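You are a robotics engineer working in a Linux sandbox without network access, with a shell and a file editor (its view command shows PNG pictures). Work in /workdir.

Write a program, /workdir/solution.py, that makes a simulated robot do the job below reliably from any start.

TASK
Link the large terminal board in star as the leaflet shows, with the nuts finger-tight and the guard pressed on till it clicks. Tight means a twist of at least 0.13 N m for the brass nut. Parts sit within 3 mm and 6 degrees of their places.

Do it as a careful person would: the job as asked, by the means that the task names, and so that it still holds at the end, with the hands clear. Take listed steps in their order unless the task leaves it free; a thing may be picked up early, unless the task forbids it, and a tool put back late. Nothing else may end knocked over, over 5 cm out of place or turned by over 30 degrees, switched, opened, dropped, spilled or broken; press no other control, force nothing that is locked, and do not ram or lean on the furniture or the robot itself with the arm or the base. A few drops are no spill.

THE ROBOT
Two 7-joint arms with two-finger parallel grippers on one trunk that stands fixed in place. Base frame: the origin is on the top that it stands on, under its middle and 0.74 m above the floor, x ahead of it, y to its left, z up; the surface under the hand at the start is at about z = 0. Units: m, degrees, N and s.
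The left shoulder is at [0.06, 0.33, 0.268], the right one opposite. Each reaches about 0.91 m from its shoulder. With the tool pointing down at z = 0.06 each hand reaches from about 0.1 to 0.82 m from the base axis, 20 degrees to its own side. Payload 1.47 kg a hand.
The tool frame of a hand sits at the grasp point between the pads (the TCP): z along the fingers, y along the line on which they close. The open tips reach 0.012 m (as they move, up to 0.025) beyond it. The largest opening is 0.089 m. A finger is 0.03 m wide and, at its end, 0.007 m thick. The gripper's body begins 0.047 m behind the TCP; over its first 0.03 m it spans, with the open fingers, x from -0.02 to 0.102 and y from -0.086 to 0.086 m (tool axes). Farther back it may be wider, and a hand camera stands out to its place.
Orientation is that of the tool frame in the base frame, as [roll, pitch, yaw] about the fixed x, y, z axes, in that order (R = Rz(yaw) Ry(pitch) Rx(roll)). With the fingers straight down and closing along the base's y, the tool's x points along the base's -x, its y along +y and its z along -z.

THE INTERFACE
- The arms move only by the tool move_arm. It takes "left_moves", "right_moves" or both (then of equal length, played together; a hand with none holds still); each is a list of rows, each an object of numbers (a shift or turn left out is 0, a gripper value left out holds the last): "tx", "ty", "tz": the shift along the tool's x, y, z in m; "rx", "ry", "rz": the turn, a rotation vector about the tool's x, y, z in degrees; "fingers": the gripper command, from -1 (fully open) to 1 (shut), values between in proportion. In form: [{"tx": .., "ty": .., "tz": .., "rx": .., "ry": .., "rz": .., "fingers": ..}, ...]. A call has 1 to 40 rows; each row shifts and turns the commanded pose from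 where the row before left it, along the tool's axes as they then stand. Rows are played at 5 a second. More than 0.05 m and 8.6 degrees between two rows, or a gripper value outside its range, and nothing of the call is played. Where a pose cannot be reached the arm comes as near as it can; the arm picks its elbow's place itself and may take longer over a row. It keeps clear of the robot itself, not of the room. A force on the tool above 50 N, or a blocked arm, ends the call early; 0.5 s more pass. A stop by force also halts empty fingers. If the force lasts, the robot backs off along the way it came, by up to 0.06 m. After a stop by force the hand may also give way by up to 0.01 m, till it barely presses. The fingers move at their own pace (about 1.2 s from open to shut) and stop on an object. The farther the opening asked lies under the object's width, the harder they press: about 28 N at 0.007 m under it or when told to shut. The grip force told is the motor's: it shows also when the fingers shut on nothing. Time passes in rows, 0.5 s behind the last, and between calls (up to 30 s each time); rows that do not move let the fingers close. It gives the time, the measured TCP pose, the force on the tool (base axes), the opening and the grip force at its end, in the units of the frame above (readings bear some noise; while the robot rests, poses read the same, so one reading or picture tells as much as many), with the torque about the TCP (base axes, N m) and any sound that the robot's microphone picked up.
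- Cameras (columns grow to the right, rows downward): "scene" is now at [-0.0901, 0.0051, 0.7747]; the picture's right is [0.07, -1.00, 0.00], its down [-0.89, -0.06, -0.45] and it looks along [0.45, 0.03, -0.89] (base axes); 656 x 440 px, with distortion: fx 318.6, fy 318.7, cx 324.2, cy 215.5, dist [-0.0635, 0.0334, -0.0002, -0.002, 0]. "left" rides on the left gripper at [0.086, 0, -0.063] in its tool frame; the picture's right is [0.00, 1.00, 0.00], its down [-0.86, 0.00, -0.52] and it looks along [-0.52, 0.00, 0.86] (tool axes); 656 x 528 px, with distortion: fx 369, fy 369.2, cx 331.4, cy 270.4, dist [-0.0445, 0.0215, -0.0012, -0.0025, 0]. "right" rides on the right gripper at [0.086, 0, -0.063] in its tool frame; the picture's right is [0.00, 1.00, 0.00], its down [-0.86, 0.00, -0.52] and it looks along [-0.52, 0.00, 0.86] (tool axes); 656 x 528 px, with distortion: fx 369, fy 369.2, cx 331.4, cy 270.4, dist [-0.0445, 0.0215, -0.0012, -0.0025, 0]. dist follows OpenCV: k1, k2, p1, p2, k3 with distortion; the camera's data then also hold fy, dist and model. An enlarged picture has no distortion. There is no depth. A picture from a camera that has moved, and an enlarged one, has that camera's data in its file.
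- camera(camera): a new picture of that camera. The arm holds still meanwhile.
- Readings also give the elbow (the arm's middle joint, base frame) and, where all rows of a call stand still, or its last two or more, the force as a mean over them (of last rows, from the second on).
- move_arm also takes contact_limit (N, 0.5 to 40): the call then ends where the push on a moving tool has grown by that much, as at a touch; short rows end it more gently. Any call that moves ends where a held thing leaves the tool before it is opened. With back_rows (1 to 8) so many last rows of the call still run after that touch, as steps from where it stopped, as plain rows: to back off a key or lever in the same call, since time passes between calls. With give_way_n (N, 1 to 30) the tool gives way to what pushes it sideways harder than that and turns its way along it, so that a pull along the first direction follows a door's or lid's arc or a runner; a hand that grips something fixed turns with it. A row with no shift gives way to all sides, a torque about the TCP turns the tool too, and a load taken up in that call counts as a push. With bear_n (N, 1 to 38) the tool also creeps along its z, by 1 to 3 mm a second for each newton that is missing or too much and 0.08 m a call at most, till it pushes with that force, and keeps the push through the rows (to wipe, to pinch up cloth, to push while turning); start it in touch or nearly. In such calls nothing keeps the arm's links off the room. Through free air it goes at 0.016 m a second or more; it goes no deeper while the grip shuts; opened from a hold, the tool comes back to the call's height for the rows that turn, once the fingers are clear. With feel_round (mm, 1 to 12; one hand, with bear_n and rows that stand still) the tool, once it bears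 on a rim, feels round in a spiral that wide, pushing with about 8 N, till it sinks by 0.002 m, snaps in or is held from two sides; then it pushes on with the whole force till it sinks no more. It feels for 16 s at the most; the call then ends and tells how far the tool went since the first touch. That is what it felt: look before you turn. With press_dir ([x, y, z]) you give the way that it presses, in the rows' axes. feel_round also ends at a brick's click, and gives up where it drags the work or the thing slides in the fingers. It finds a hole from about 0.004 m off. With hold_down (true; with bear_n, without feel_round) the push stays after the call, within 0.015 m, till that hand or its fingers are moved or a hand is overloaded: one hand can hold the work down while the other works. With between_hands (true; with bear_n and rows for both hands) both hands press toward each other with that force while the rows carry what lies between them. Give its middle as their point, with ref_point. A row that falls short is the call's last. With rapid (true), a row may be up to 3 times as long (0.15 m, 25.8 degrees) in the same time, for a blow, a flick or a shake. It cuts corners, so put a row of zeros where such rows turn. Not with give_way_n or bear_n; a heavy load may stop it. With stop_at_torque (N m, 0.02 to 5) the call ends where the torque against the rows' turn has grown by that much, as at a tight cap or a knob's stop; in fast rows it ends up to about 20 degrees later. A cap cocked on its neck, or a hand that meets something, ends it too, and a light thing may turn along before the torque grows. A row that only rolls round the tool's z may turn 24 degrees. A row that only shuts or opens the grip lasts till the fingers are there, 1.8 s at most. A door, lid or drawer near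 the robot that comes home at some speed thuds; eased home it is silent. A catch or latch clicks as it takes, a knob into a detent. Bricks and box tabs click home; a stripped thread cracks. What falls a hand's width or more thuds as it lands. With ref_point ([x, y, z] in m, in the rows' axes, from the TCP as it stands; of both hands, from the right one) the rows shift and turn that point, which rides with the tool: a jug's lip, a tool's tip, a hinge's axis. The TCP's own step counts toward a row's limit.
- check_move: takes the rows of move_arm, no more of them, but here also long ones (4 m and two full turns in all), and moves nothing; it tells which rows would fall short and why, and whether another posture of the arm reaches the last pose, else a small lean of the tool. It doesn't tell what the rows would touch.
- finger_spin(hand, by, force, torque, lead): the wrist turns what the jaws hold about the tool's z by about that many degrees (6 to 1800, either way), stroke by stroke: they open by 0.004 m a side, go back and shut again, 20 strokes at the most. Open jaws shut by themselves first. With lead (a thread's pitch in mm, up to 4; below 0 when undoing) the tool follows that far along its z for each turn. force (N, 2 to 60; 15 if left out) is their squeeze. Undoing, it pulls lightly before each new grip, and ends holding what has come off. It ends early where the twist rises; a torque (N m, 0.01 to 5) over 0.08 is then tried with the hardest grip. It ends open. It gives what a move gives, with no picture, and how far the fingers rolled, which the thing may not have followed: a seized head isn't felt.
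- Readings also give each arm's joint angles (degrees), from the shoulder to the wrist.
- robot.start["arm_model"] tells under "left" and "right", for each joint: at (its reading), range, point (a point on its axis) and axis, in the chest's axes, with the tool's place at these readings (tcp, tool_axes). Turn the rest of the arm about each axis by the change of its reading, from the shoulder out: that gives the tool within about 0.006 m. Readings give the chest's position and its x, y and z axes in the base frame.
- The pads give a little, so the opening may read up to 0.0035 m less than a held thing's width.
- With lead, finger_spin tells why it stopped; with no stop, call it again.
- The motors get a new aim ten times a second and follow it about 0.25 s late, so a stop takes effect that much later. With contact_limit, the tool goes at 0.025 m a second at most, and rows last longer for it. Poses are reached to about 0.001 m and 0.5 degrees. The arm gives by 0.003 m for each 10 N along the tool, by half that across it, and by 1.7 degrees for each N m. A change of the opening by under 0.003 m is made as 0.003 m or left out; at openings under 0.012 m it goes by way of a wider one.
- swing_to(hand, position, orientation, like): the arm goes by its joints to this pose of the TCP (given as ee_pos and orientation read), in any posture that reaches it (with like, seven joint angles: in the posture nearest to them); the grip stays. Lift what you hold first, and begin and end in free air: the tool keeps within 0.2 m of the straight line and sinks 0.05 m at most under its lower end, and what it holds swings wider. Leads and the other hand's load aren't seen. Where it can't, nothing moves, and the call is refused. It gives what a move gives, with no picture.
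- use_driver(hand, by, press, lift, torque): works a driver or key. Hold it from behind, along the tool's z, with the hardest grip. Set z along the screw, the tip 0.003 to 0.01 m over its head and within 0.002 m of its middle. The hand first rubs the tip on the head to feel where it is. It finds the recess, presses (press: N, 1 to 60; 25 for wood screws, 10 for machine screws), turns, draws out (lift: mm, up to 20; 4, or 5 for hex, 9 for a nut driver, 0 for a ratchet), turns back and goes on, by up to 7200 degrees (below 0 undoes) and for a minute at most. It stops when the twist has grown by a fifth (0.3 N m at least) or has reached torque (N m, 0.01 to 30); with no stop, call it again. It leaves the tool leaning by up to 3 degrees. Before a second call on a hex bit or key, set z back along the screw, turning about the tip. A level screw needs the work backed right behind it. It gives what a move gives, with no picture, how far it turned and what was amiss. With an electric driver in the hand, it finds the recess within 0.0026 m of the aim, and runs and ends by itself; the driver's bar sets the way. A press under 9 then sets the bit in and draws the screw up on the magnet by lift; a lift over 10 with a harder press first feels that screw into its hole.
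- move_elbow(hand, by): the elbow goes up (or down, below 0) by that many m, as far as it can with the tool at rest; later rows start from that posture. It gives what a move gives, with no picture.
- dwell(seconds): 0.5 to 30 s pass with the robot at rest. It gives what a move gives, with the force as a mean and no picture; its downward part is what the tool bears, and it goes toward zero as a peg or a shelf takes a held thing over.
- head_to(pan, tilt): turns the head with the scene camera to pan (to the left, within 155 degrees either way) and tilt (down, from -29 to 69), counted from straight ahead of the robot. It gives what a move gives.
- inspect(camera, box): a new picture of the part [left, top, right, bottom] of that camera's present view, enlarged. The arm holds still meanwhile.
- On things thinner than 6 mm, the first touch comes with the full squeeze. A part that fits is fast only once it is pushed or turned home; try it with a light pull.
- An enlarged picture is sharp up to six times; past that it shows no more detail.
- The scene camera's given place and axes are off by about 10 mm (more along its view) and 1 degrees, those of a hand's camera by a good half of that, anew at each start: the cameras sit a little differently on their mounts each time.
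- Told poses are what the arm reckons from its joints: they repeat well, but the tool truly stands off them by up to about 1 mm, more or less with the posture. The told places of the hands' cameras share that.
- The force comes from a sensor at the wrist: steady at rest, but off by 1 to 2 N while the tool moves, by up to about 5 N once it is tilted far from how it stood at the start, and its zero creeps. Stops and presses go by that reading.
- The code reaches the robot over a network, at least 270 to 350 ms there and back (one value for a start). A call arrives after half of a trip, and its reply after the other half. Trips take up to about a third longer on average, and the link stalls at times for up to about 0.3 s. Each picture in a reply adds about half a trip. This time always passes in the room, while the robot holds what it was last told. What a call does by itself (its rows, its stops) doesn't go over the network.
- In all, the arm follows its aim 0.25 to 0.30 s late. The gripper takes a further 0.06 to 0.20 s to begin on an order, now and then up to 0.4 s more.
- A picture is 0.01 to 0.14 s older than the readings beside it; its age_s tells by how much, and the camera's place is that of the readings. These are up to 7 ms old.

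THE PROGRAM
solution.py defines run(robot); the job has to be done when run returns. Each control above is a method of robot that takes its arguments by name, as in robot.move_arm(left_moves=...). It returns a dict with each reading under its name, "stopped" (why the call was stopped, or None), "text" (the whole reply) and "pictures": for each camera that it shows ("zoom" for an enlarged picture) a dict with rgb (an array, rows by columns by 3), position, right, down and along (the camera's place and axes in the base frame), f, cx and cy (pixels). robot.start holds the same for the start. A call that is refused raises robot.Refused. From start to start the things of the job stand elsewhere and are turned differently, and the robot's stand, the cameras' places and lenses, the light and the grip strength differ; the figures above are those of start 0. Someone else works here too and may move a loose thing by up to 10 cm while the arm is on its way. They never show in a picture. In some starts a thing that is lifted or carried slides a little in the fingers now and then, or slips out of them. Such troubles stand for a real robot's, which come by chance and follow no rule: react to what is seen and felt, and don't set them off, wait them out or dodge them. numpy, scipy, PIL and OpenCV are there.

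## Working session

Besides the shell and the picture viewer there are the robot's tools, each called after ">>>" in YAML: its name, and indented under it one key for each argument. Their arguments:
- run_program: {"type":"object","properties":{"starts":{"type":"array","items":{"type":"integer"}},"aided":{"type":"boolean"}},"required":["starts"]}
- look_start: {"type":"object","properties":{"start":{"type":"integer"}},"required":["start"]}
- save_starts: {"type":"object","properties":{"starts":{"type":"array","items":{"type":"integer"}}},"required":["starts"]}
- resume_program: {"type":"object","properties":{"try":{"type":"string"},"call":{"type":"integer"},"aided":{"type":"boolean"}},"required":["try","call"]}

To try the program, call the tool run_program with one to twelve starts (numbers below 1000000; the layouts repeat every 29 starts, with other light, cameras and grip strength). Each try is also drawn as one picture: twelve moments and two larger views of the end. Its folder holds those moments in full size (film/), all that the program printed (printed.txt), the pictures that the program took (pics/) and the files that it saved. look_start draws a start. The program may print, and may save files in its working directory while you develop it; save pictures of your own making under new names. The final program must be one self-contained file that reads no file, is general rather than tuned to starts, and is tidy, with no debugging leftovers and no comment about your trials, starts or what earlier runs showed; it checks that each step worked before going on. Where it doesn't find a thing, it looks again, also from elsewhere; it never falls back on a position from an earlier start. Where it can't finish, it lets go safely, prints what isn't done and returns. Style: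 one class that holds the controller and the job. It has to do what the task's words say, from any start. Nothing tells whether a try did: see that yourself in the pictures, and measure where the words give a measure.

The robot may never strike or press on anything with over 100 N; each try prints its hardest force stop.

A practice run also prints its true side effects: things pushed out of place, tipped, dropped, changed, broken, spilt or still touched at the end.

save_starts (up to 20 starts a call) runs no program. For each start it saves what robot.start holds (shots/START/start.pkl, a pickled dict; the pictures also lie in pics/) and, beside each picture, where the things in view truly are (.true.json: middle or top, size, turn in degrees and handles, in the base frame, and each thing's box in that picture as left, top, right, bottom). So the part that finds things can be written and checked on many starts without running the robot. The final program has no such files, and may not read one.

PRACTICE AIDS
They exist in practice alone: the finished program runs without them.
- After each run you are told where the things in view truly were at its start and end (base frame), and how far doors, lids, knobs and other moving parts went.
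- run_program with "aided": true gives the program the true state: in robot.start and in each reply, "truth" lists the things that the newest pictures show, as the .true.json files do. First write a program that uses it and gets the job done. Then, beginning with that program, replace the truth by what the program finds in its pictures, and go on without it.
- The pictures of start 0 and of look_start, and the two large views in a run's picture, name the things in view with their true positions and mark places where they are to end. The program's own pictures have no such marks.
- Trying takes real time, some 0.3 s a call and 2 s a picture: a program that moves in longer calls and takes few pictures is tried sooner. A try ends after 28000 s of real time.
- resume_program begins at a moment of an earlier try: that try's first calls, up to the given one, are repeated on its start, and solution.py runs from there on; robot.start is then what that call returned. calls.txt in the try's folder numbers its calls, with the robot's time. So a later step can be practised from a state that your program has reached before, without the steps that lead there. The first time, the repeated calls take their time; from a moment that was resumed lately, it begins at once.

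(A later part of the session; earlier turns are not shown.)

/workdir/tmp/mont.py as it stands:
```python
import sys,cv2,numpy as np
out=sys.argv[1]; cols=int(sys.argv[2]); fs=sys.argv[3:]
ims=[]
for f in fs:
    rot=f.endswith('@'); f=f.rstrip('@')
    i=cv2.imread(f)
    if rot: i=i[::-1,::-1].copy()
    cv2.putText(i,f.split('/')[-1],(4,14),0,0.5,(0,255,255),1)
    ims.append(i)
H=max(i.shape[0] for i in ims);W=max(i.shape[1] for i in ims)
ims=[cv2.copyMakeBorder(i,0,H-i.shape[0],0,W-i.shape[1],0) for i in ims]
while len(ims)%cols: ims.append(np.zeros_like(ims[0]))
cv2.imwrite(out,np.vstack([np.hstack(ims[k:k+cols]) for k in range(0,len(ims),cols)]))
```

>>> run_program:
  starts: [1]

```text
start 1: the program ran to its end; ended at 103 s after 96 calls; force stops 0; side effects: none; picture: runs/005_start1/film.png
truly, at the start (base frame, m): star link middle [0.34, 0.21, 0.018], turned 0.0 degrees; phase barrier middle [0.295, -0.202, 0.03], turned -90.0 degrees; phase barrier middle [0.295, -0.258, 0.03], turned -90.0 degrees; brass nut middle [0.328, 0.378, 0.005], turned -171.0 degrees; brass nut middle [0.154, 0.057, 0.005], turned 142.0 degrees; brass nut middle [0.489, 0.15, 0.005], turned -111.0 degrees; finger guard middle [0.219, -0.117, 0.016], turned -82.0 degrees; leaflet middle [0.686, -0.025, 0.133], turned -100.0 degrees
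truly, at the end (base frame, m): star link middle [0.34, 0.21, 0.018], turned 0.0 degrees; phase barrier middle [0.295, -0.202, 0.03], turned -90.0 degrees; phase barrier middle [0.295, -0.258, 0.03], turned -90.0 degrees; brass nut middle [0.328, 0.378, 0.005], turned -171.0 degrees; brass nut middle [0.154, 0.057, 0.005], turned 142.0 degrees; brass nut middle [0.489, 0.15, 0.005], turned -111.0 degrees; finger guard middle [0.219, -0.117, 0.016], turned -82.0 degrees; leaflet middle [0.686, -0.025, 0.133], turned -100.0 degrees
  -0.7 -0.2] deg [-0.  -0.1 -0.1] [78.0, -3.3, -26.3, 134.5, -2.1, 48.6, -127.0] None
go   [0.3223 0.0005 0.148 ] t 73.5 err mm [-0.  -0.2 -0.2] deg [-0.  -0.1 -0.1] [78.0, -3.3, -26.3, 134.5, -2.1, 48.6, -127.0] None
   dwell t 74.8 err mm [-0.  -0.2 -0.2] deg [-0.  -0.1 -0.1] [78.0, -3.3, -26.3, 134.5, -2.1, 48.6, -127.0] None
go   [0.3223 0.0005 0.148 ] t 75.9 err mm [-0.  -0.2 -0.2] deg [-0.  -0.1 -0.1] [78.0, -3.3, -26.3, 134.5, -2.1, 48.6, -127.0] None
   dwell t 77.3 err mm [-0.  -0.2 -0.2] deg [-0.  -0.1 -0.1] [78.0, -3.3, -26.3, 134.5, -2.1, 48.6, -127.0] None
{'stopped': None, 'text': 'left hand would fall short: row 2 (row 2: joint 2, 7 at its end (1 is at the shoulder); short by 0.721 m and 0.0 degrees; another posture of the arm reaches the last pose)', 'left hand would fall short': 'row 2 (row 2: joint 2, 7 at its end (1 is at the shoulder); short by 0.721 m and 0.0 degrees; another posture of the arm reaches the last pose)', 'pictures': {}}
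go   [0.3804 0.21   0.0898] t 80.0 err mm [ 0.7438  0.3    -0.2238] deg [ 0.  -0.  -0.2] [47.5, 14.3, -33.2, 125.9, 15.0, 73.5, -175.5] None
   dwell t 81.4 err mm [ 0.5438  0.3    -0.0238] deg [-0.  -0.1 -0.1] [47.6, 14.3, -33.3, 126.0, 15.0, 73.4, -175.4] None
go   [ 0.22 -0.2   0.2 ] t 86.1 err mm [-0.3  0.3 -0.6] deg [-0.1 -0.2 -0. ] [78.4, -67.6, -30.8, 162.5, -28.7, 82.8, -110.5] None
   dwell t 87.5 err mm [ 0.   0.2 -0.5] deg [-0. -0.  0.] [78.4, -67.5, -31.0, 162.4, -28.7, 82.9, -110.6] None
go   [ 0.215 -0.117  0.07 ] t 89.5 err mm [ 0.  -0.3  0. ] deg [-0.26 -0.14 -0.23] [78.0, -31.1, -20.2, 176.5, -64.2, 33.4, -73.3] None
   dwell t 90.9 err mm [ 0.1 -0.2  0.2] deg [ 0.01 -0.1  -0.1 ] [77.8, -31.2, -20.3, 176.7, -64.5, 33.1, -73.3] None
go   [ 0.22  -0.117  0.14 ] t 93.0 err mm [-0.4  0.   0.1] deg [0.08 0.11 0.2 ] [90.2, -43.5, -38.3, 162.0, -29.9, 58.5, -111.1] None
   dwell t 94.4 err mm [-0.2 -0.1  0. ] deg [-0.01  0.1   0.2 ] [90.3, -43.4, -38.4, 162.0, -29.9, 58.5, -111.0] None
go   [ 0.295 -0.23   0.12 ] t 96.3 err mm [ 0.1 -0.7 -0.1] deg [ 0.09  0.1  -0.15] [96.3, -34.2, -78.2, 142.5, -19.0, 76.8, -141.1] None
   dwell t 97.7 err mm [ 0.  -0.6 -0.1] deg [-0.  -0.  -0.1] [96.2, -34.2, -78.0, 142.6, -19.2, 76.7, -141.0] None
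go   [ 0.295 -0.23   0.1  ] t 101.2 err mm [-0.2  0.7  5.3] deg [ -9.3    9.18 -19.31] [91.9, -115.7, -72.7, 160.7, -75.1, 110.3, -175.5] None
   dwell t 102.6 err mm [-0.3  0.5  5.3] deg [ -9.5    9.22 -19.33] [92.0, -115.6, -72.7, 160.7, -75.0, 110.3, -175.3] None
```

```bash
cd /workdir; head -c 12000 runs/005_start1/printed.txt; ls runs/005_start1/pics/*.png | tr '\n' ' '
```

```text
go   [0.296  0.     0.1907] t 2.3 err mm [ 0.6  -0.7  -0.05] deg [0.1 0.  0. ] [50.4, -9.4, 4.0, 133.5, 0.7, 56.0, -126.1] None
   dwell t 3.7 err mm [ 0.4  -0.5   0.05] deg [0. 0. 0.] [50.4, -9.6, 3.9, 133.7, 0.8, 55.9, -126.2] None
dict_keys(['stopped', 'text', 'taken', 'pictures']) taken
go   [0.3801 0.     0.1619] t 5.8 err mm [-0.2877 -0.7     0.5413] deg [ 0.   0.2 -0.3] [39.9, 21.7, -3.7, 99.9, 19.1, 85.0, -150.4] None
   dwell t 7.2 err mm [-0.1877 -0.2     0.0413] deg [ 0.09  0.1  -0.25] [39.9, 21.6, -3.7, 100.1, 19.1, 84.9, -150.3] None
go   [ 0.3199 -0.0201  0.1651] t 11.6 err mm [ 0.5818 -0.7182  0.6   ] deg [-0.42 -0.    0.  ] [52.5, -2.0, 0.8, 130.1, 0.3, 51.5, -81.9] None
   dwell t 13.1 err mm [ 0.5818 -0.9182  0.2   ] deg [-0.42  0.   -0.1 ] [52.5, -1.9, 0.8, 130.1, 0.3, 51.5, -82.0] None
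go   [ 0.34   -0.0284  0.1651] t 15.6 err mm [ 0.7  0.2 -0.2] deg [0.1 0.1 0. ] [50.8, 1.7, 1.1, 125.9, 0.0, 52.5, -38.0] None
   dwell t 16.9 err mm [0.5 0.1 0. ] deg [ 0.   0.  -0.1] [50.8, 1.6, 1.1, 126.0, 0.0, 52.5, -38.1] None
go   [ 0.3601 -0.0201  0.1651] t 21.2 err mm [0.4182 0.0818 0.    ] deg [-0.    0.14  0.2 ] [49.4, 2.7, 0.0, 124.6, 0.1, 52.7, 4.5] None
   dwell t 22.6 err mm [ 0.4182 -0.1182  0.1   ] deg [-0.    0.14  0.1 ] [49.4, 2.8, 0.0, 124.6, 0.1, 52.7, 4.4] None
go   [ 0.3684 -0.      0.1651] t 25.0 err mm [ 0.4 -0.2  0.6] deg [-0.2  0.   0. ] [48.0, 0.9, -1.1, 126.8, 0.1, 52.2, 46.8] None
   dwell t 26.4 err mm [ 0.2 -0.4  0.5] deg [-0.1  0.  -0.2] [48.0, 0.9, -1.1, 126.8, 0.1, 52.2, 46.7] None
go   [0.34   0.04   0.1819] t 31.8 err mm [ 0.     -0.7803  0.2273] deg [0.2 0.  0.1] [72.2, -24.1, -34.4, 153.3, 22.1, 29.0, -69.7] None
   dwell t 33.2 err mm [ 0.2    -1.0803  0.2273] deg [0.2 0.  0.1] [72.2, -24.0, -34.3, 153.3, 22.0, 29.0, -69.6] None
go   [ 0.34   -0.0695  0.1478] t 35.9 err mm [ 0.8    -0.226   0.7578] deg [0.1  0.09 0.13] [75.3, 22.6, -18.2, 100.7, -3.8, 74.9, -31.0] None
   dwell t 37.3 err mm [ 0.5    -0.326   0.1578] deg [0.1  0.09 0.13] [75.3, 22.6, -18.2, 100.8, -3.8, 74.8, -31.0] None
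go   [0.2705 0.     0.1478] t 42.8 err mm [ 0.074  -0.3     0.5578] deg [ 0.  -0.3  0.1] [76.7, -13.3, -11.9, 147.7, -33.0, 41.4, -90.6] None
   dwell t 44.2 err mm [ 0.274  -0.4     0.4578] deg [ 0.09 -0.3   0.33] [76.7, -13.2, -11.9, 147.5, -32.9, 41.4, -90.6] None
go   [0.3244 0.009  0.148 ] t 48.3 err mm [ 0.2885 -1.4     1.    ] deg [-0.09  0.05 -0.1 ] [79.9, -4.4, -29.1, 135.2, -2.7, 48.6, -157.4] None
   dwell t 49.6 err mm [ 0.0885 -1.1     0.7   ] deg [-0.05 -0.09 -0.  ] [79.9, -4.5, -29.1, 135.3, -2.9, 48.5, -157.1] None
go   [0.322 0.    0.148] t 51.8 err mm [ 0.2 -0.5 -0.4] deg [ 0.1 -0.  -0.1] [78.1, -3.2, -26.3, 134.3, -2.0, 48.6, -127.0] None
   dwell t 53.1 err mm [ 0.2 -0.6 -0.3] deg [-0.  -0.1 -0.1] [78.1, -3.2, -26.3, 134.3, -2.0, 48.6, -127.0] None
go   [0.3223 0.     0.148 ] t 56.3 err mm [-0.1 -0.6 -0.3] deg [-0.  -0.1 -0.1] [78.1, -3.2, -26.3, 134.3, -2.0, 48.6, -127.0] None
   dwell t 57.7 err mm [-0.1 -0.6 -0.3] deg [-0.  -0.1 -0.1] [78.1, -3.2, -26.3, 134.3, -2.0, 48.6, -127.0] None
go   [0.3226 0.     0.148 ] t 58.7 err mm [ 0.8 -0.4 -0. ] deg [ 0.  -0.1  0. ] [78.0, -3.1, -26.4, 134.2, -1.9, 48.6, -127.1] None
   dwell t 60.1 err mm [ 0.6 -0.4 -0.1] deg [-0.  -0.1 -0.1] [78.0, -3.1, -26.4, 134.2, -1.9, 48.6, -127.1] None
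go   [0.3229 0.     0.148 ] t 61.2 err mm [ 0.3 -0.4 -0.1] deg [-0.  -0.1 -0.1] [78.0, -3.1, -26.4, 134.2, -1.9, 48.6, -127.1] None
   dwell t 62.6 err mm [ 0.4 -0.4 -0.1] deg [-0.  -0.1 -0.1] [78.0, -3.1, -26.4, 134.2, -1.9, 48.6, -127.1] None
go   [0.3226 0.     0.148 ] t 63.6 err mm [ 0.6 -0.4 -0.1] deg [-0.  -0.1 -0.1] [78.0, -3.1, -26.4, 134.2, -1.9, 48.6, -127.1] None
   dwell t 65.0 err mm [ 0.6 -0.4 -0.1] deg [-0.  -0.1 -0.1] [78.0, -3.1, -26.4, 134.2, -1.9, 48.6, -127.1] None
go   [0.3223 0.     0.148 ] t 66.1 err mm [ 1.  -0.4 -0.1] deg [-0.  -0.1 -0.1] [78.0, -3.1, -26.4, 134.2, -1.9, 48.6, -127.1] None
   dwell t 67.5 err mm [ 1.  -0.4 -0.1] deg [-0.  -0.1 -0.1] [78.0, -3.1, -26.4, 134.2, -1.9, 48.6, -127.1] None
go   [0.3223 0.0005 0.148 ] t 68.5 err mm [ 0.9 -0.9 -0.1] deg [-0.  -0.1 -0.1] [78.0, -3.1, -26.4, 134.2, -1.9, 48.6, -127.1] None
   dwell t 69.9 err mm [ 0.9 -0.9 -0.1] deg [-0.  -0.1 -0.1] [78.0, -3.1, -26.4, 134.2, -1.9, 48.6, -127.1] None
go   [0.3223 0.001  0.148 ] t 71.0 err mm [-0.1 -0.6 -0.3] deg [ 0.  -0.  -0.1] [78.0, -3.3, -26.3, 134.5, -2.1, 48.5, -127.0] None
   dwell t 72.4 err mm [-0.  -0.7 -0.2] deg [-0.  -0.1 -0.1] [78.0, -3.3, -26.3, 134.5, -2.1, 48.6, -127.0] None
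go   [0.3223 0.0005 0.148 ] t 73.5 err mm [-0.  -0.2 -0.2] deg [-0.  -0.1 -0.1] [78.0, -3.3, -26.3, 134.5, -2.1, 48.6, -127.0] None
   dwell t 74.8 err mm [-0.  -0.2 -0.2] deg [-0.  -0.1 -0.1] [78.0, -3.3, -26.3, 134.5, -2.1, 48.6, -127.0] None
go   [0.3223 0.0005 0.148 ] t 75.9 err mm [-0.  -0.2 -0.2] deg [-0.  -0.1 -0.1] [78.0, -3.3, -26.3, 134.5, -2.1, 48.6, -127.0] None
   dwell t 77.3 err mm [-0.  -0.2 -0.2] deg [-0.  -0.1 -0.1] [78.0, -3.3, -26.3, 134.5, -2.1, 48.6, -127.0] None
{'stopped': None, 'text': 'left hand would fall short: row 2 (row 2: joint 2, 7 at its end (1 is at the shoulder); short by 0.721 m and 0.0 degrees; another posture of the arm reaches the last pose)', 'left hand would fall short': 'row 2 (row 2: joint 2, 7 at its end (1 is at the shoulder); short by 0.721 m and 0.0 degrees; another posture of the arm reaches the last pose)', 'pictures': {}}
go   [0.3804 0.21   0.0898] t 80.0 err mm [ 0.7438  0.3    -0.2238] deg [ 0.  -0.  -0.2] [47.5, 14.3, -33.2, 125.9, 15.0, 73.5, -175.5] None
   dwell t 81.4 err mm [ 0.5438  0.3    -0.0238] deg [-0.  -0.1 -0.1] [47.6, 14.3, -33.3, 126.0, 15.0, 73.4, -175.4] None
go   [ 0.22 -0.2   0.2 ] t 86.1 err mm [-0.3  0.3 -0.6] deg [-0.1 -0.2 -0. ] [78.4, -67.6, -30.8, 162.5, -28.7, 82.8, -110.5] None
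   dwell t 87.5 err mm [ 0.   0.2 -0.5] deg [-0. -0.  0.] [78.4, -67.5, -31.0, 162.4, -28.7, 82.9, -110.6] None
go   [ 0.215 -0.117  0.07 ] t 89.5 err mm [ 0.  -0.3  0. ] deg [-0.26 -0.14 -0.23] [78.0, -31.1, -20.2, 176.5, -64.2, 33.4, -73.3] None
   dwell t 90.9 err mm [ 0.1 -0.2  0.2] deg [ 0.01 -0.1  -0.1 ] [77.8, -31.2, -20.3, 176.7, -64.5, 33.1, -73.3] None
go   [ 0.22  -0.117  0.14 ] t 93.0 err mm [-0.4  0.   0.1] deg [0.08 0.11 0.2 ] [90.2, -43.5, -38.3, 162.0, -29.9, 58.5, -111.1] None
   dwell t 94.4 err mm [-0.2 -0.1  0. ] deg [-0.01  0.1   0.2 ] [90.3, -43.4, -38.4, 162.0, -29.9, 58.5, -111.0] None
go   [ 0.295 -0.23   0.12 ] t 96.3 err mm [ 0.1 -0.7 -0.1] deg [ 0.09  0.1  -0.15] [96.3, -34.2, -78.2, 142.5, -19.0, 76.8, -141.1] None
   dwell t 97.7 err mm [ 0.  -0.6 -0.1] deg [-0.  -0.  -0.1] [96.2, -34.2, -78.0, 142.6, -19.2, 76.7, -141.0] None
go   [ 0.295 -0.23   0.1  ] t 101.2 err mm [-0.2  0.7  5.3] deg [ -9.3    9.18 -19.31] [91.9, -115.7, -72.7, 160.7, -75.1, 110.3, -175.5] None
   dwell t 102.6 err mm [-0.3  0.5  5.3] deg [ -9.5    9.22 -19.33] [92.0, -115.6, -72.7, 160.7, -75.0, 110.3, -175.3] None
runs/005_start1/pics/000_left.png runs/005_start1/pics/000_right.png runs/005_start1/pics/000_scene.png runs/005_start1/pics/003_left.png runs/005_start1/pics/007_left.png runs/005_start1/pics/008_zoom.png runs/005_start1/pics/009_zoom.png runs/005_start1/pics/010_zoom.png runs/005_start1/pics/011_zoom.png runs/005_start1/pics/015_left.png runs/005_start1/pics/019_left.png runs/005_start1/pics/020_zoom.png runs/005_start1/pics/021_zoom.png runs/005_start1/pics/022_zoom.png runs/005_start1/pics/023_zoom.png runs/005_start1/pics/027_left.png runs/005_start1/pics/030_left.png runs/005_start1/pics/031_zoom.png runs/005_start1/pics/032_zoom.png runs/005_start1/pics/033_zoom.png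 runs/005_start1/pics/035_zoom.png runs/005_start1/pics/039_left.png runs/005_start1/pics/042_left.png runs/005_start1/pics/043_zoom.png runs/005_start1/pics/044_zoom.png runs/005_start1/pics/046_zoom.png runs/005_start1/pics/047_zoom.png runs/005_start1/pics/051_left.png runs/005_start1/pics/052_zoom.png runs/005_start1/pics/053_zoom.png runs/005_start1/pics/054_zoom.png runs/005_start1/pics/055_zoom.png runs/005_start1/pics/059_left.png runs/005_start1/pics/062_left.png runs/005_start1/pics/063_zoom.png runs/005_start1/pics/064_zoom.png runs/005_start1/pics/065_zoom.png runs/005_start1/pics/067_zoom.png runs/005_start1/pics/093_left.png runs/005_start1/pics/094_zoom.png runs/005_start1/pics/095_zoom.png runs/005_start1/pics/097_zoom.png runs/005_start1/pics/098_zoom.png runs/005_start1/pics/104_zoom.png runs/005_start1/pics/110_zoom.png runs/005_start1/pics/114_zoom.png 
```

```bash
cd /workdir; P=runs/005_start1/pics; python3 tmp/mont.py tmp/a.png 2 $P/00[89]_zoom.png $P/01[01]_zoom.png;  python3 tmp/mont.py tmp/b.png 2 $P/04[3467]_zoom.png;python3 tmp/mont.py tmp/c.png 2 $P/05[2345]_zoom.png; python3 tmp/mont.py tmp/d.png 2 $P/093_left.png $P/104_zoom.png $P/110_zoom.png $P/114_zoom.png
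```

```text
(no output)
```

View /workdir/tmp/a.png

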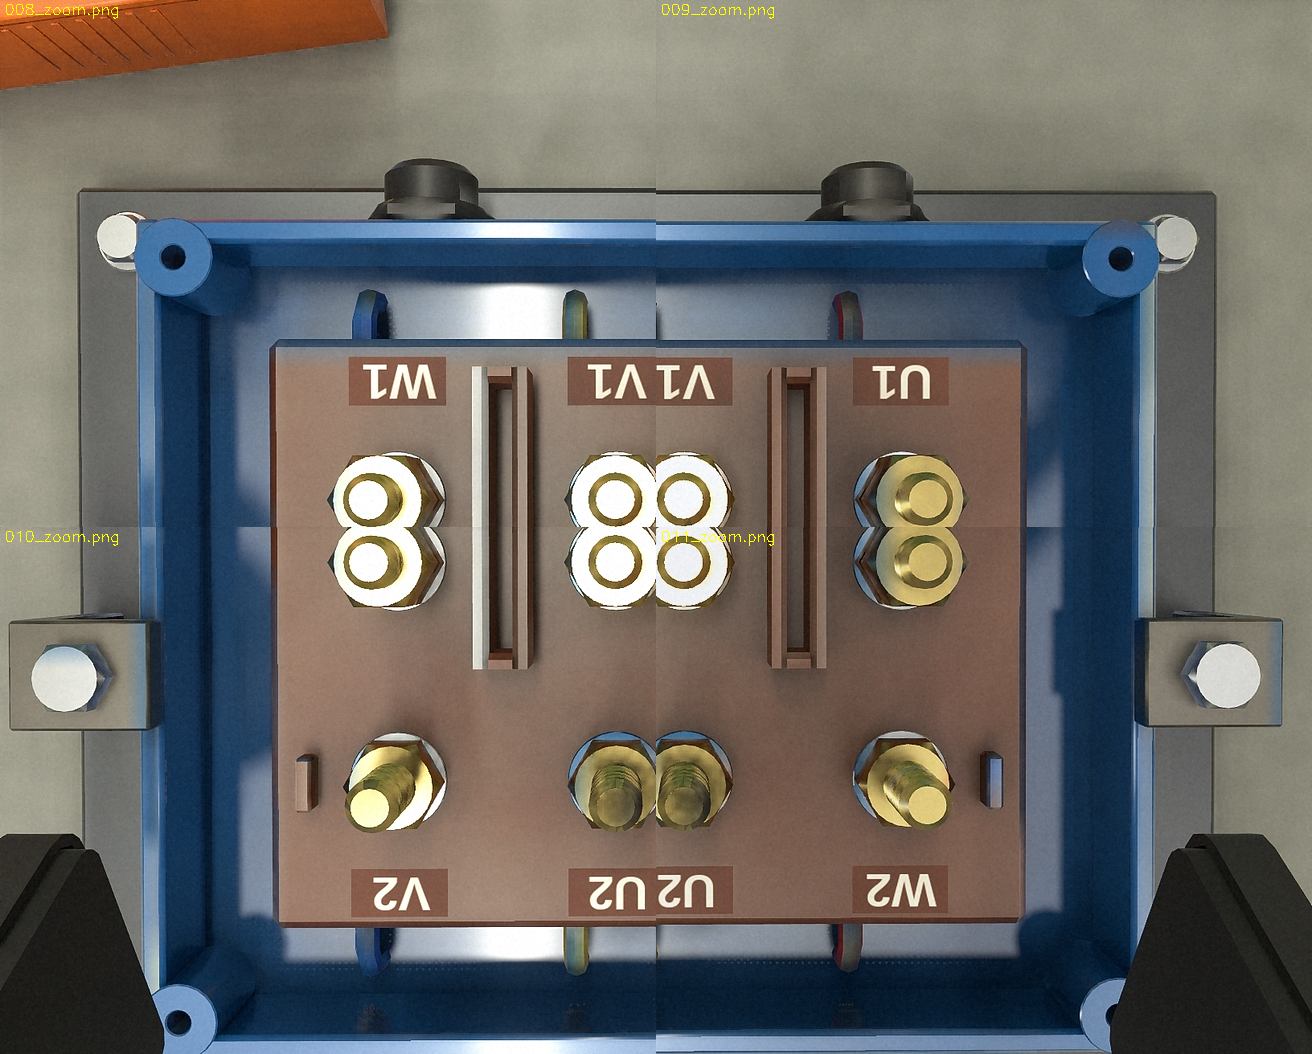

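View /workdir/tmp/b.png

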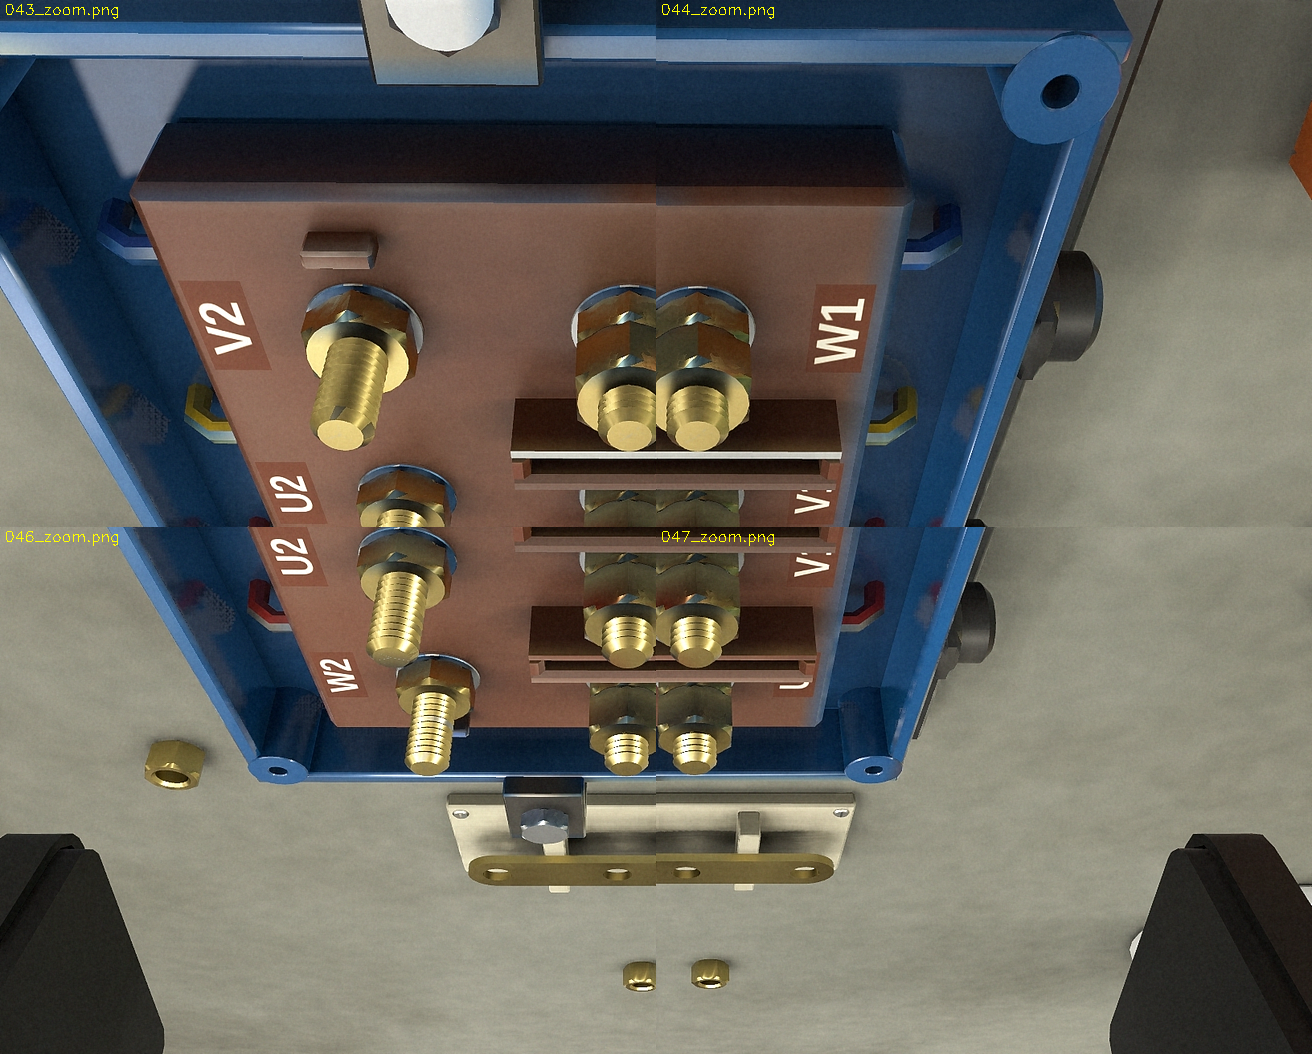

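View /workdir/tmp/c.png

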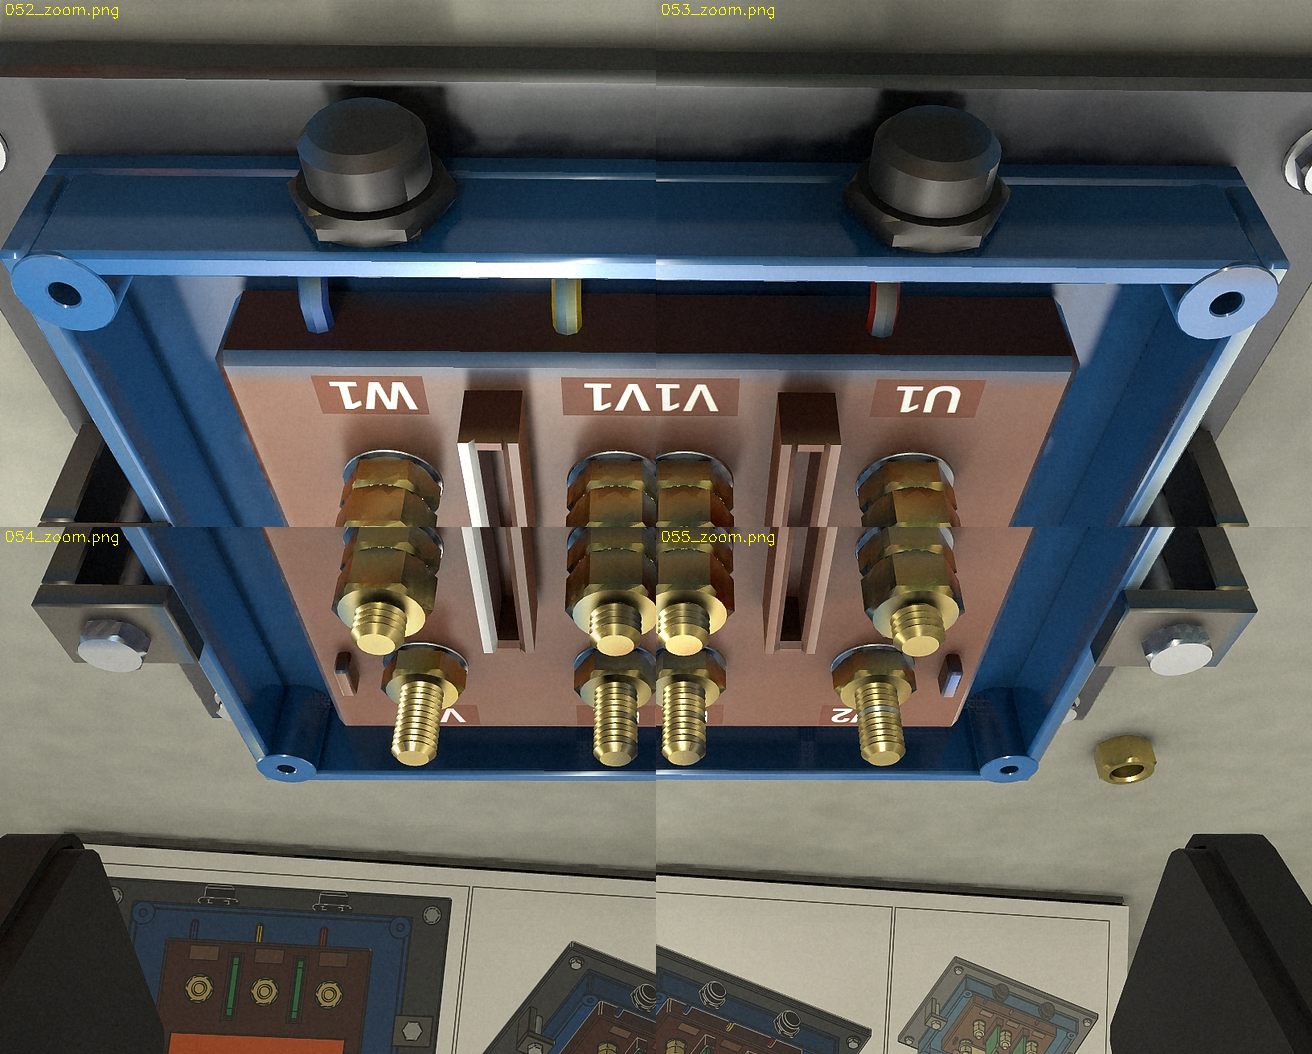

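View /workdir/tmp/d.png

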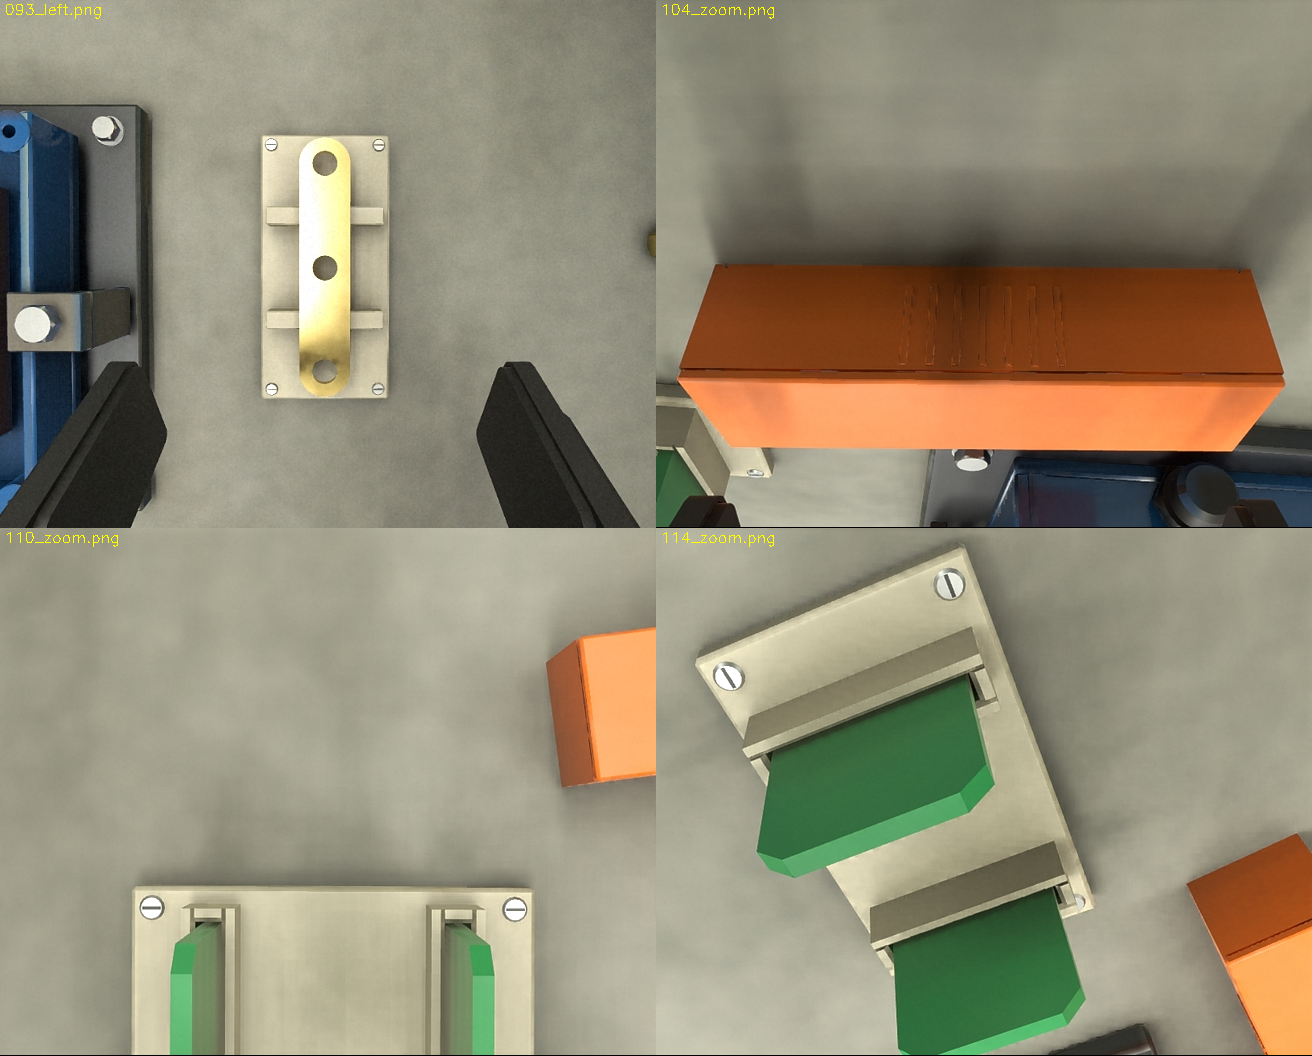

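```bash
cd /workdir; cat > tmp/geo.py <<'E'
import json,cv2,numpy as np
from scipy.spatial.transform import Rotation as Rot
from scipy.optimize import least_squares
np.set_printoptions(precision=2,suppress=True,linewidth=200)
def load(path):
    d=json.load(open(path+'.json')); d['rgb']=cv2.imread(path+'.png')[:,:,::-1].copy(); return d
def cam(p,c=np.zeros(6)):
    R=Rot.from_matrix(np.array([p['right'],p['down'],p['along']]).T).as_matrix()
    return R@Rot.from_rotvec(c[3:]).as_matrix(), np.array(p['position'])+R@c[:3]
def proj(p,P,c=np.zeros(6)):
    R,o=cam(p,c); q=(np.atleast_2d(P)-o)@R; x=q[:,0]/q[:,2];y=q[:,1]/q[:,2]
    if 'dist' in p:
        k1,k2,p1,p2,k3=p['dist'];r=x*x+y*y;g=1+r*(k1+r*(k2+r*k3))
        x,y=x*g+2*p1*x*y+p2*(r+2*x*x),y*g+p1*(r+2*y*y)+2*p2*x*y
    return np.c_[p['f']*x+p['cx'],p.get('fy',p['f'])*y+p['cy']]
E
cat > tmp/tri.py <<'E'
import sys;sys.path.insert(0,'tmp')
from geo import *
D='runs/005_start1/pics/'
M={'a':['008','009','010','011'],'b':['043','044','046','047'],'c':['052','053','054','055']}
pics={n:load(D+n+'_zoom') for v in M.values() for n in v}
H=pics['008']['rgb'].shape[0]; print(H,{k:v for k,v in pics['008'].items() if k!='rgb'})
obs={
'boss--':[('a',173,257),('b',1061,91),('c',65,292)],
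'boss-+':[('a',1121,258),('b',874,770),('c',1225,302)],
'boss+-':[('a',179,1022),('c',286,768)],
'boss++':[('b',278,770),('c',1009,769)],
'W1':[('a',365,497),('b',628,435),('c',375,644)],
'V1':[('a',614,498),('b',628,657),('c',615,643)],
'U1':[('a',928,497),('b',626,768),('c',923,645)],
'V2':[('a',372,809),('b',341,435),('c',413,757)],
'U2':[('a',616,807),('b',392,656),('c',615,757)],
'W2':[('a',927,804),('b',428,767),('c',886,757)],
'W1lab--':[('a',349,357),('b',874,285),('c',312,376)],
'W1lab++':[('a',446,405),('b',806,372),('c',430,414)],
'U1lab-+':[('a',948,358),('c',985,380)],
'V2lab--':[('a',351,869),('b',240,282)],
'V2lab++':[('a',448,916),('b',216,370)],
'slotR--':[('a',472,366),('b',841,451),('c',458,440)],
'slotR+-':[('a',473,669),('b',511,451),('c',481,652)],
'slotR-+':[('a',528,367),('b',835,489),('c',523,443)],
'slotR++':[('a',529,669),('b',515,489),('c',528,652)],
'slotRfoot--':[('b',837,400),('c',464,391)],
'slotL--':[('a',772,367),('b',819,656),('c',777,445)],
'slotL+-':[('a',773,668),('b',530,656),('c',774,652)],
'slotL++':[('a',827,668),('b',533,682),('c',817,652)],
'block--':[('a',276,347),('b',903,205),('c',224,366)],
'block+-':[('a',279,921),('b',138,201),('c',345,724)],
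'clampR':[('a',64,679),('c',110,656)],
'clampL':[('a',1228,676),('c',1181,659),('b',544,829)],
'clampRcorner':[('a',10,729),('c',68,663)],
'clampRin':[('a',148,729),('b',376,84),('c',185,663)],
'catchR':[('a',304,784),('b',336,261),('c',344,683)],
'plate--':[('a',79,190)],
}
O=[];names=[n for n in obs if len(obs[n])>1]
for i,n in enumerate(names):
    for m,u,v in obs[n]:
        k=(u>=656)+2*(v>=H); O.append((i,M[m][k],u%656,v%H))
def f(x):
    c=x[:6];P=x[6:].reshape(-1,3)
    r=[proj(pics[k],P[i],c)[0]-[u,v] for i,k,u,v in O]
    return np.r_[np.ravel(r),c[:3]/0.005,c[3:]/0.01]
x=least_squares(f,np.r_[np.zeros(6),np.tile([0.34,0,0.04],len(names))],loss='soft_l1',x_scale=0.001).x
print(x[:3]*1000,np.degrees(x[3:6]))
r=f(x)[:-6].reshape(-1,2)
for i,n in enumerate(names): print(n,(x[6:].reshape(-1,3)[i]-[0.34,0,0])*1000,[round(float(np.hypot(*r[j])),1) for j,o in enumerate(O) if o[0]==i])
E
python3 tmp/tri.py
```

```text
527 {'position': [0.3387, -0.0006, 0.261], 'right': [0.0024, 1.0, -0.0006], 'down': [1.0, -0.0024, 0.0005], 'along': [0.0004, -0.0006, -1.0], 'f': 1037.4, 'cx': 630.6, 'cy': 513.7, 'age_s': 0.041}
[ 1.04 -1.44 -3.1 ] [-0.76  0.45 -0.44]
boss-- [-54.62 -96.95  38.12] [1.5, 0.6, 0.6]
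boss-+ [-56.19  94.54  37.89] [0.2, 1.2, 0.4]
boss+- [ 98.2  -95.87  38.95] [0.1, 0.2]
boss++ [97.23 95.75 38.23] [0.2, 0.2]
W1 [ -2.35 -49.14  62.85] [3.8, 1.1, 2.2]
V1 [-2.93 -0.94 62.37] [2.1, 0.7, 1.5]
U1 [-3.24 47.13 62.36] [1.7, 1.3, 3.7]
V2 [ 45.49 -48.2   62.69] [1.2, 1.0, 0.2]
U2 [45.09 -0.55 62.42] [1.0, 0.8, 0.9]
W2 [44.62 47.36 62.35] [1.3, 1.3, 3.3]
W1lab-- [-33.24 -59.41  36.24] [2.1, 0.8, 0.8]
W1lab++ [-23.21 -38.27  36.3 ] [0.9, 0.3, 1.3]
U1lab-+ [-34.37  57.32  35.93] [0.9, 0.7]
V2lab-- [ 64.95 -58.96  37.14] [0.7, 0.5]
V2lab++ [ 75.43 -37.69  36.91] [0.3, 0.3]
slotR-- [-29.97 -30.47  49.3 ] [2.3, 1.0, 0.8]
slotR+- [ 19.5  -30.54  50.11] [0.7, 0.4, 1.0]
slotR-+ [-29.92 -19.16  49.56] [0.9, 0.8, 5.3]
slotR++ [ 19.55 -19.12  49.9 ] [1.0, 0.3, 4.9]
slotRfoot-- [-29.99 -30.6   36.27] [0.9, 0.9]
slotL-- [-30.47  16.84  50.1 ] [1.2, 0.8, 1.0]
slotL+- [19.17 18.19 49.67] [2.9, 0.9, 7.6]
slotL++ [19.15 29.27 49.54] [1.8, 0.8, 1.9]
block-- [-35.47 -75.62  36.01] [1.2, 0.4, 1.0]
block+- [ 76.79 -74.85  36.63] [0.3, 0.4, 1.0]
clampR [  22.04 -114.45   50.5 ] [0.3, 0.3]
clampL [ 20.73 113.56  48.89] [0.4, 1.8, 3.0]
clampRcorner [  33.21 -129.09   45.22] [1.8, 4.2]
clampRin [  33.02 -100.07   45.02] [1.5, 0.2, 10.5]
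catchR [ 45.52 -67.83  42.35] [1.2, 0.6, 0.5]
```

```bash
cd /workdir; cat >> tmp/geo.py <<'E'
def ortho(p,c,cx,cy,z,hx,hy,res,yaw=0):
    "picture of plane z: up = +x, left = +y"
    xs=np.arange(hx,-hx-res/2,-res); ys=np.arange(hy,-hy-res/2,-res)
    X,Y=np.meshgrid(xs,ys,indexing='ij')
    cs,sn=np.cos(yaw),np.sin(yaw)
    P=np.c_[(cx+cs*X-sn*Y).ravel(),(cy+sn*X+cs*Y).ravel(),np.full(X.size,z)]
    uv=proj(p,P,c).reshape(*X.shape,2).astype(np.float32)
    return cv2.remap(p['rgb'],uv[...,0],uv[...,1],cv2.INTER_CUBIC)
E
cat >> tmp/tri.py <<'E'
D4='runs/004_start1/pics/'
pics.update({n:load(D4+n) for n in ['010_left','012_left','014_left','018_left','007_left']})
extra=[('boss--','010_left',764-656,72),('boss-+','010_left',1186-656,74),('boss+-','010_left',837-656,330),('boss++','010_left',1121-656,330),
('boss--','012_left',1481-1312,196),('boss-+','012_left',1796-1312,197),('boss+-','012_left',1484-1312,445),
('boss--','014_left',48,609-528),('boss-+','014_left',587,612-528),('boss+-','014_left',159,912-528),
('boss--','018_left',1812-1312,550-528),('boss+-','018_left',1453-1312,549-528),('boss++','018_left',1526-1312,880-528),('boss-+','018_left',1746-1312,880-528),
('boss+-','007_left',655-461,527-521),('boss++','007_left',655-191,527-517)]
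O+=[(names.index(n),k,u,v) for n,k,u,v in extra]
x=least_squares(f,x,loss='soft_l1',x_scale=0.001).x
print(x[:3]*1000,np.degrees(x[3:6]))
r=f(x)[:-6].reshape(-1,2)
for i,n in enumerate(names): print(n,(x[6:].reshape(-1,3)[i]-[0.34,0,0])*1000,[round(float(np.hypot(*r[j])),1) for j,o in enumerate(O) if o[0]==i])
np.save('tmp/c1.npy',x[:6])
E
python3 tmp/tri.py | tail -33
```

```text
clampRin [  33.02 -100.07   45.02] [1.5, 0.2, 10.5]
catchR [ 45.52 -67.83  42.35] [1.2, 0.6, 0.5]
[ 1.31 -1.1  10.47] [-0.71  0.35 -0.26]
boss-- [-51.62 -90.9   38.4 ] [2.0, 0.6, 0.9, 0.7, 0.6, 0.8, 0.8]
boss-+ [-52.44  88.92  38.2 ] [0.8, 0.8, 0.1, 0.1, 0.8, 1.6, 1.8]
boss+- [ 92.08 -90.31  38.9 ] [1.1, 0.1, 1.8, 0.1, 4.3, 1.3, 1.5]
boss++ [91.58 89.37 38.39] [0.3, 0.8, 0.4, 0.9, 1.6]
W1 [ -2.34 -46.17  61.56] [3.8, 1.1, 2.1]
V1 [-2.73 -0.97 61.14] [1.8, 0.6, 1.6]
U1 [-2.86 44.15 61.14] [1.6, 1.3, 4.0]
V2 [ 42.59 -45.45  61.37] [1.3, 1.1, 0.2]
U2 [42.37 -0.7  61.11] [0.8, 1.0, 0.9]
W2 [42.05 44.25 61.08] [1.0, 1.5, 3.5]
W1lab-- [-31.41 -55.72  36.6 ] [2.3, 0.8, 1.0]
W1lab++ [-21.92 -35.93  36.66] [1.0, 0.3, 1.5]
U1lab-+ [-32.08  53.86  36.42] [1.2, 0.9]
V2lab-- [ 60.8  -55.64  37.37] [0.9, 0.6]
V2lab++ [ 70.72 -35.69  37.11] [0.5, 0.4]
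slotR-- [-28.23 -28.57  48.87] [2.3, 0.9, 0.9]
slotR+- [ 18.23 -28.79  49.58] [0.8, 0.4, 0.9]
slotR-+ [-28.15 -17.97  49.13] [0.8, 0.9, 5.4]
slotR++ [ 18.31 -18.08  49.39] [1.1, 0.3, 4.8]
slotRfoot-- [-28.26 -28.68  36.63] [1.0, 1.0]
slotL-- [-28.53  15.84  49.64] [1.2, 0.9, 0.8]
slotL+- [18.06 16.83 49.22] [2.2, 1.0, 8.3]
slotL++ [18.08 27.3  49.08] [1.5, 1.0, 2.3]
block-- [-33.56 -70.96  36.4 ] [1.3, 0.4, 1.2]
block+- [ 71.89 -70.58  36.87] [0.6, 0.4, 1.1]
clampR [  20.42 -107.68   49.83] [0.6, 0.7]
clampL [ 19.78 106.4   48.54] [0.6, 2.4, 3.7]
clampRcorner [  30.87 -121.57   44.82] [1.7, 3.5]
clampRin [ 30.71 -94.11  44.77] [1.3, 0.3, 10.3]
catchR [ 42.54 -63.88  42.26] [1.0, 0.6, 0.3]
```

```bash
cd /workdir; cat > tmp/lab.py <<'E'
import sys;sys.path.insert(0,'tmp')
from geo import *
c=np.load('tmp/c1.npy');D='runs/005_start1/pics/'
rows=[]
for x,ns in ((46,['011','011','010']),(-46,['009','009','008'])):
    r=[]
    for y,n in zip((45,0,-45),ns):
        o=ortho(load(D+n+'_zoom'),c,0.3598+x/1000,-0.0007+y/1000,0.0366,0.007,0.012,0.00004,0.003)
        for k in range(0,o.shape[0],25): o[k,::3]=(0,255,0)
        for k in range(0,o.shape[1],25): o[::3,k]=(0,255,0)
        o[175]=(255,0,0);o[:,300]=(255,0,0)
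        r.append(o)
    rows.append(np.hstack(r))
cv2.imwrite('tmp/a.png',np.vstack(rows)[:,:,::-1])
E
python3 tmp/lab.py
```

```text
(no output)
```

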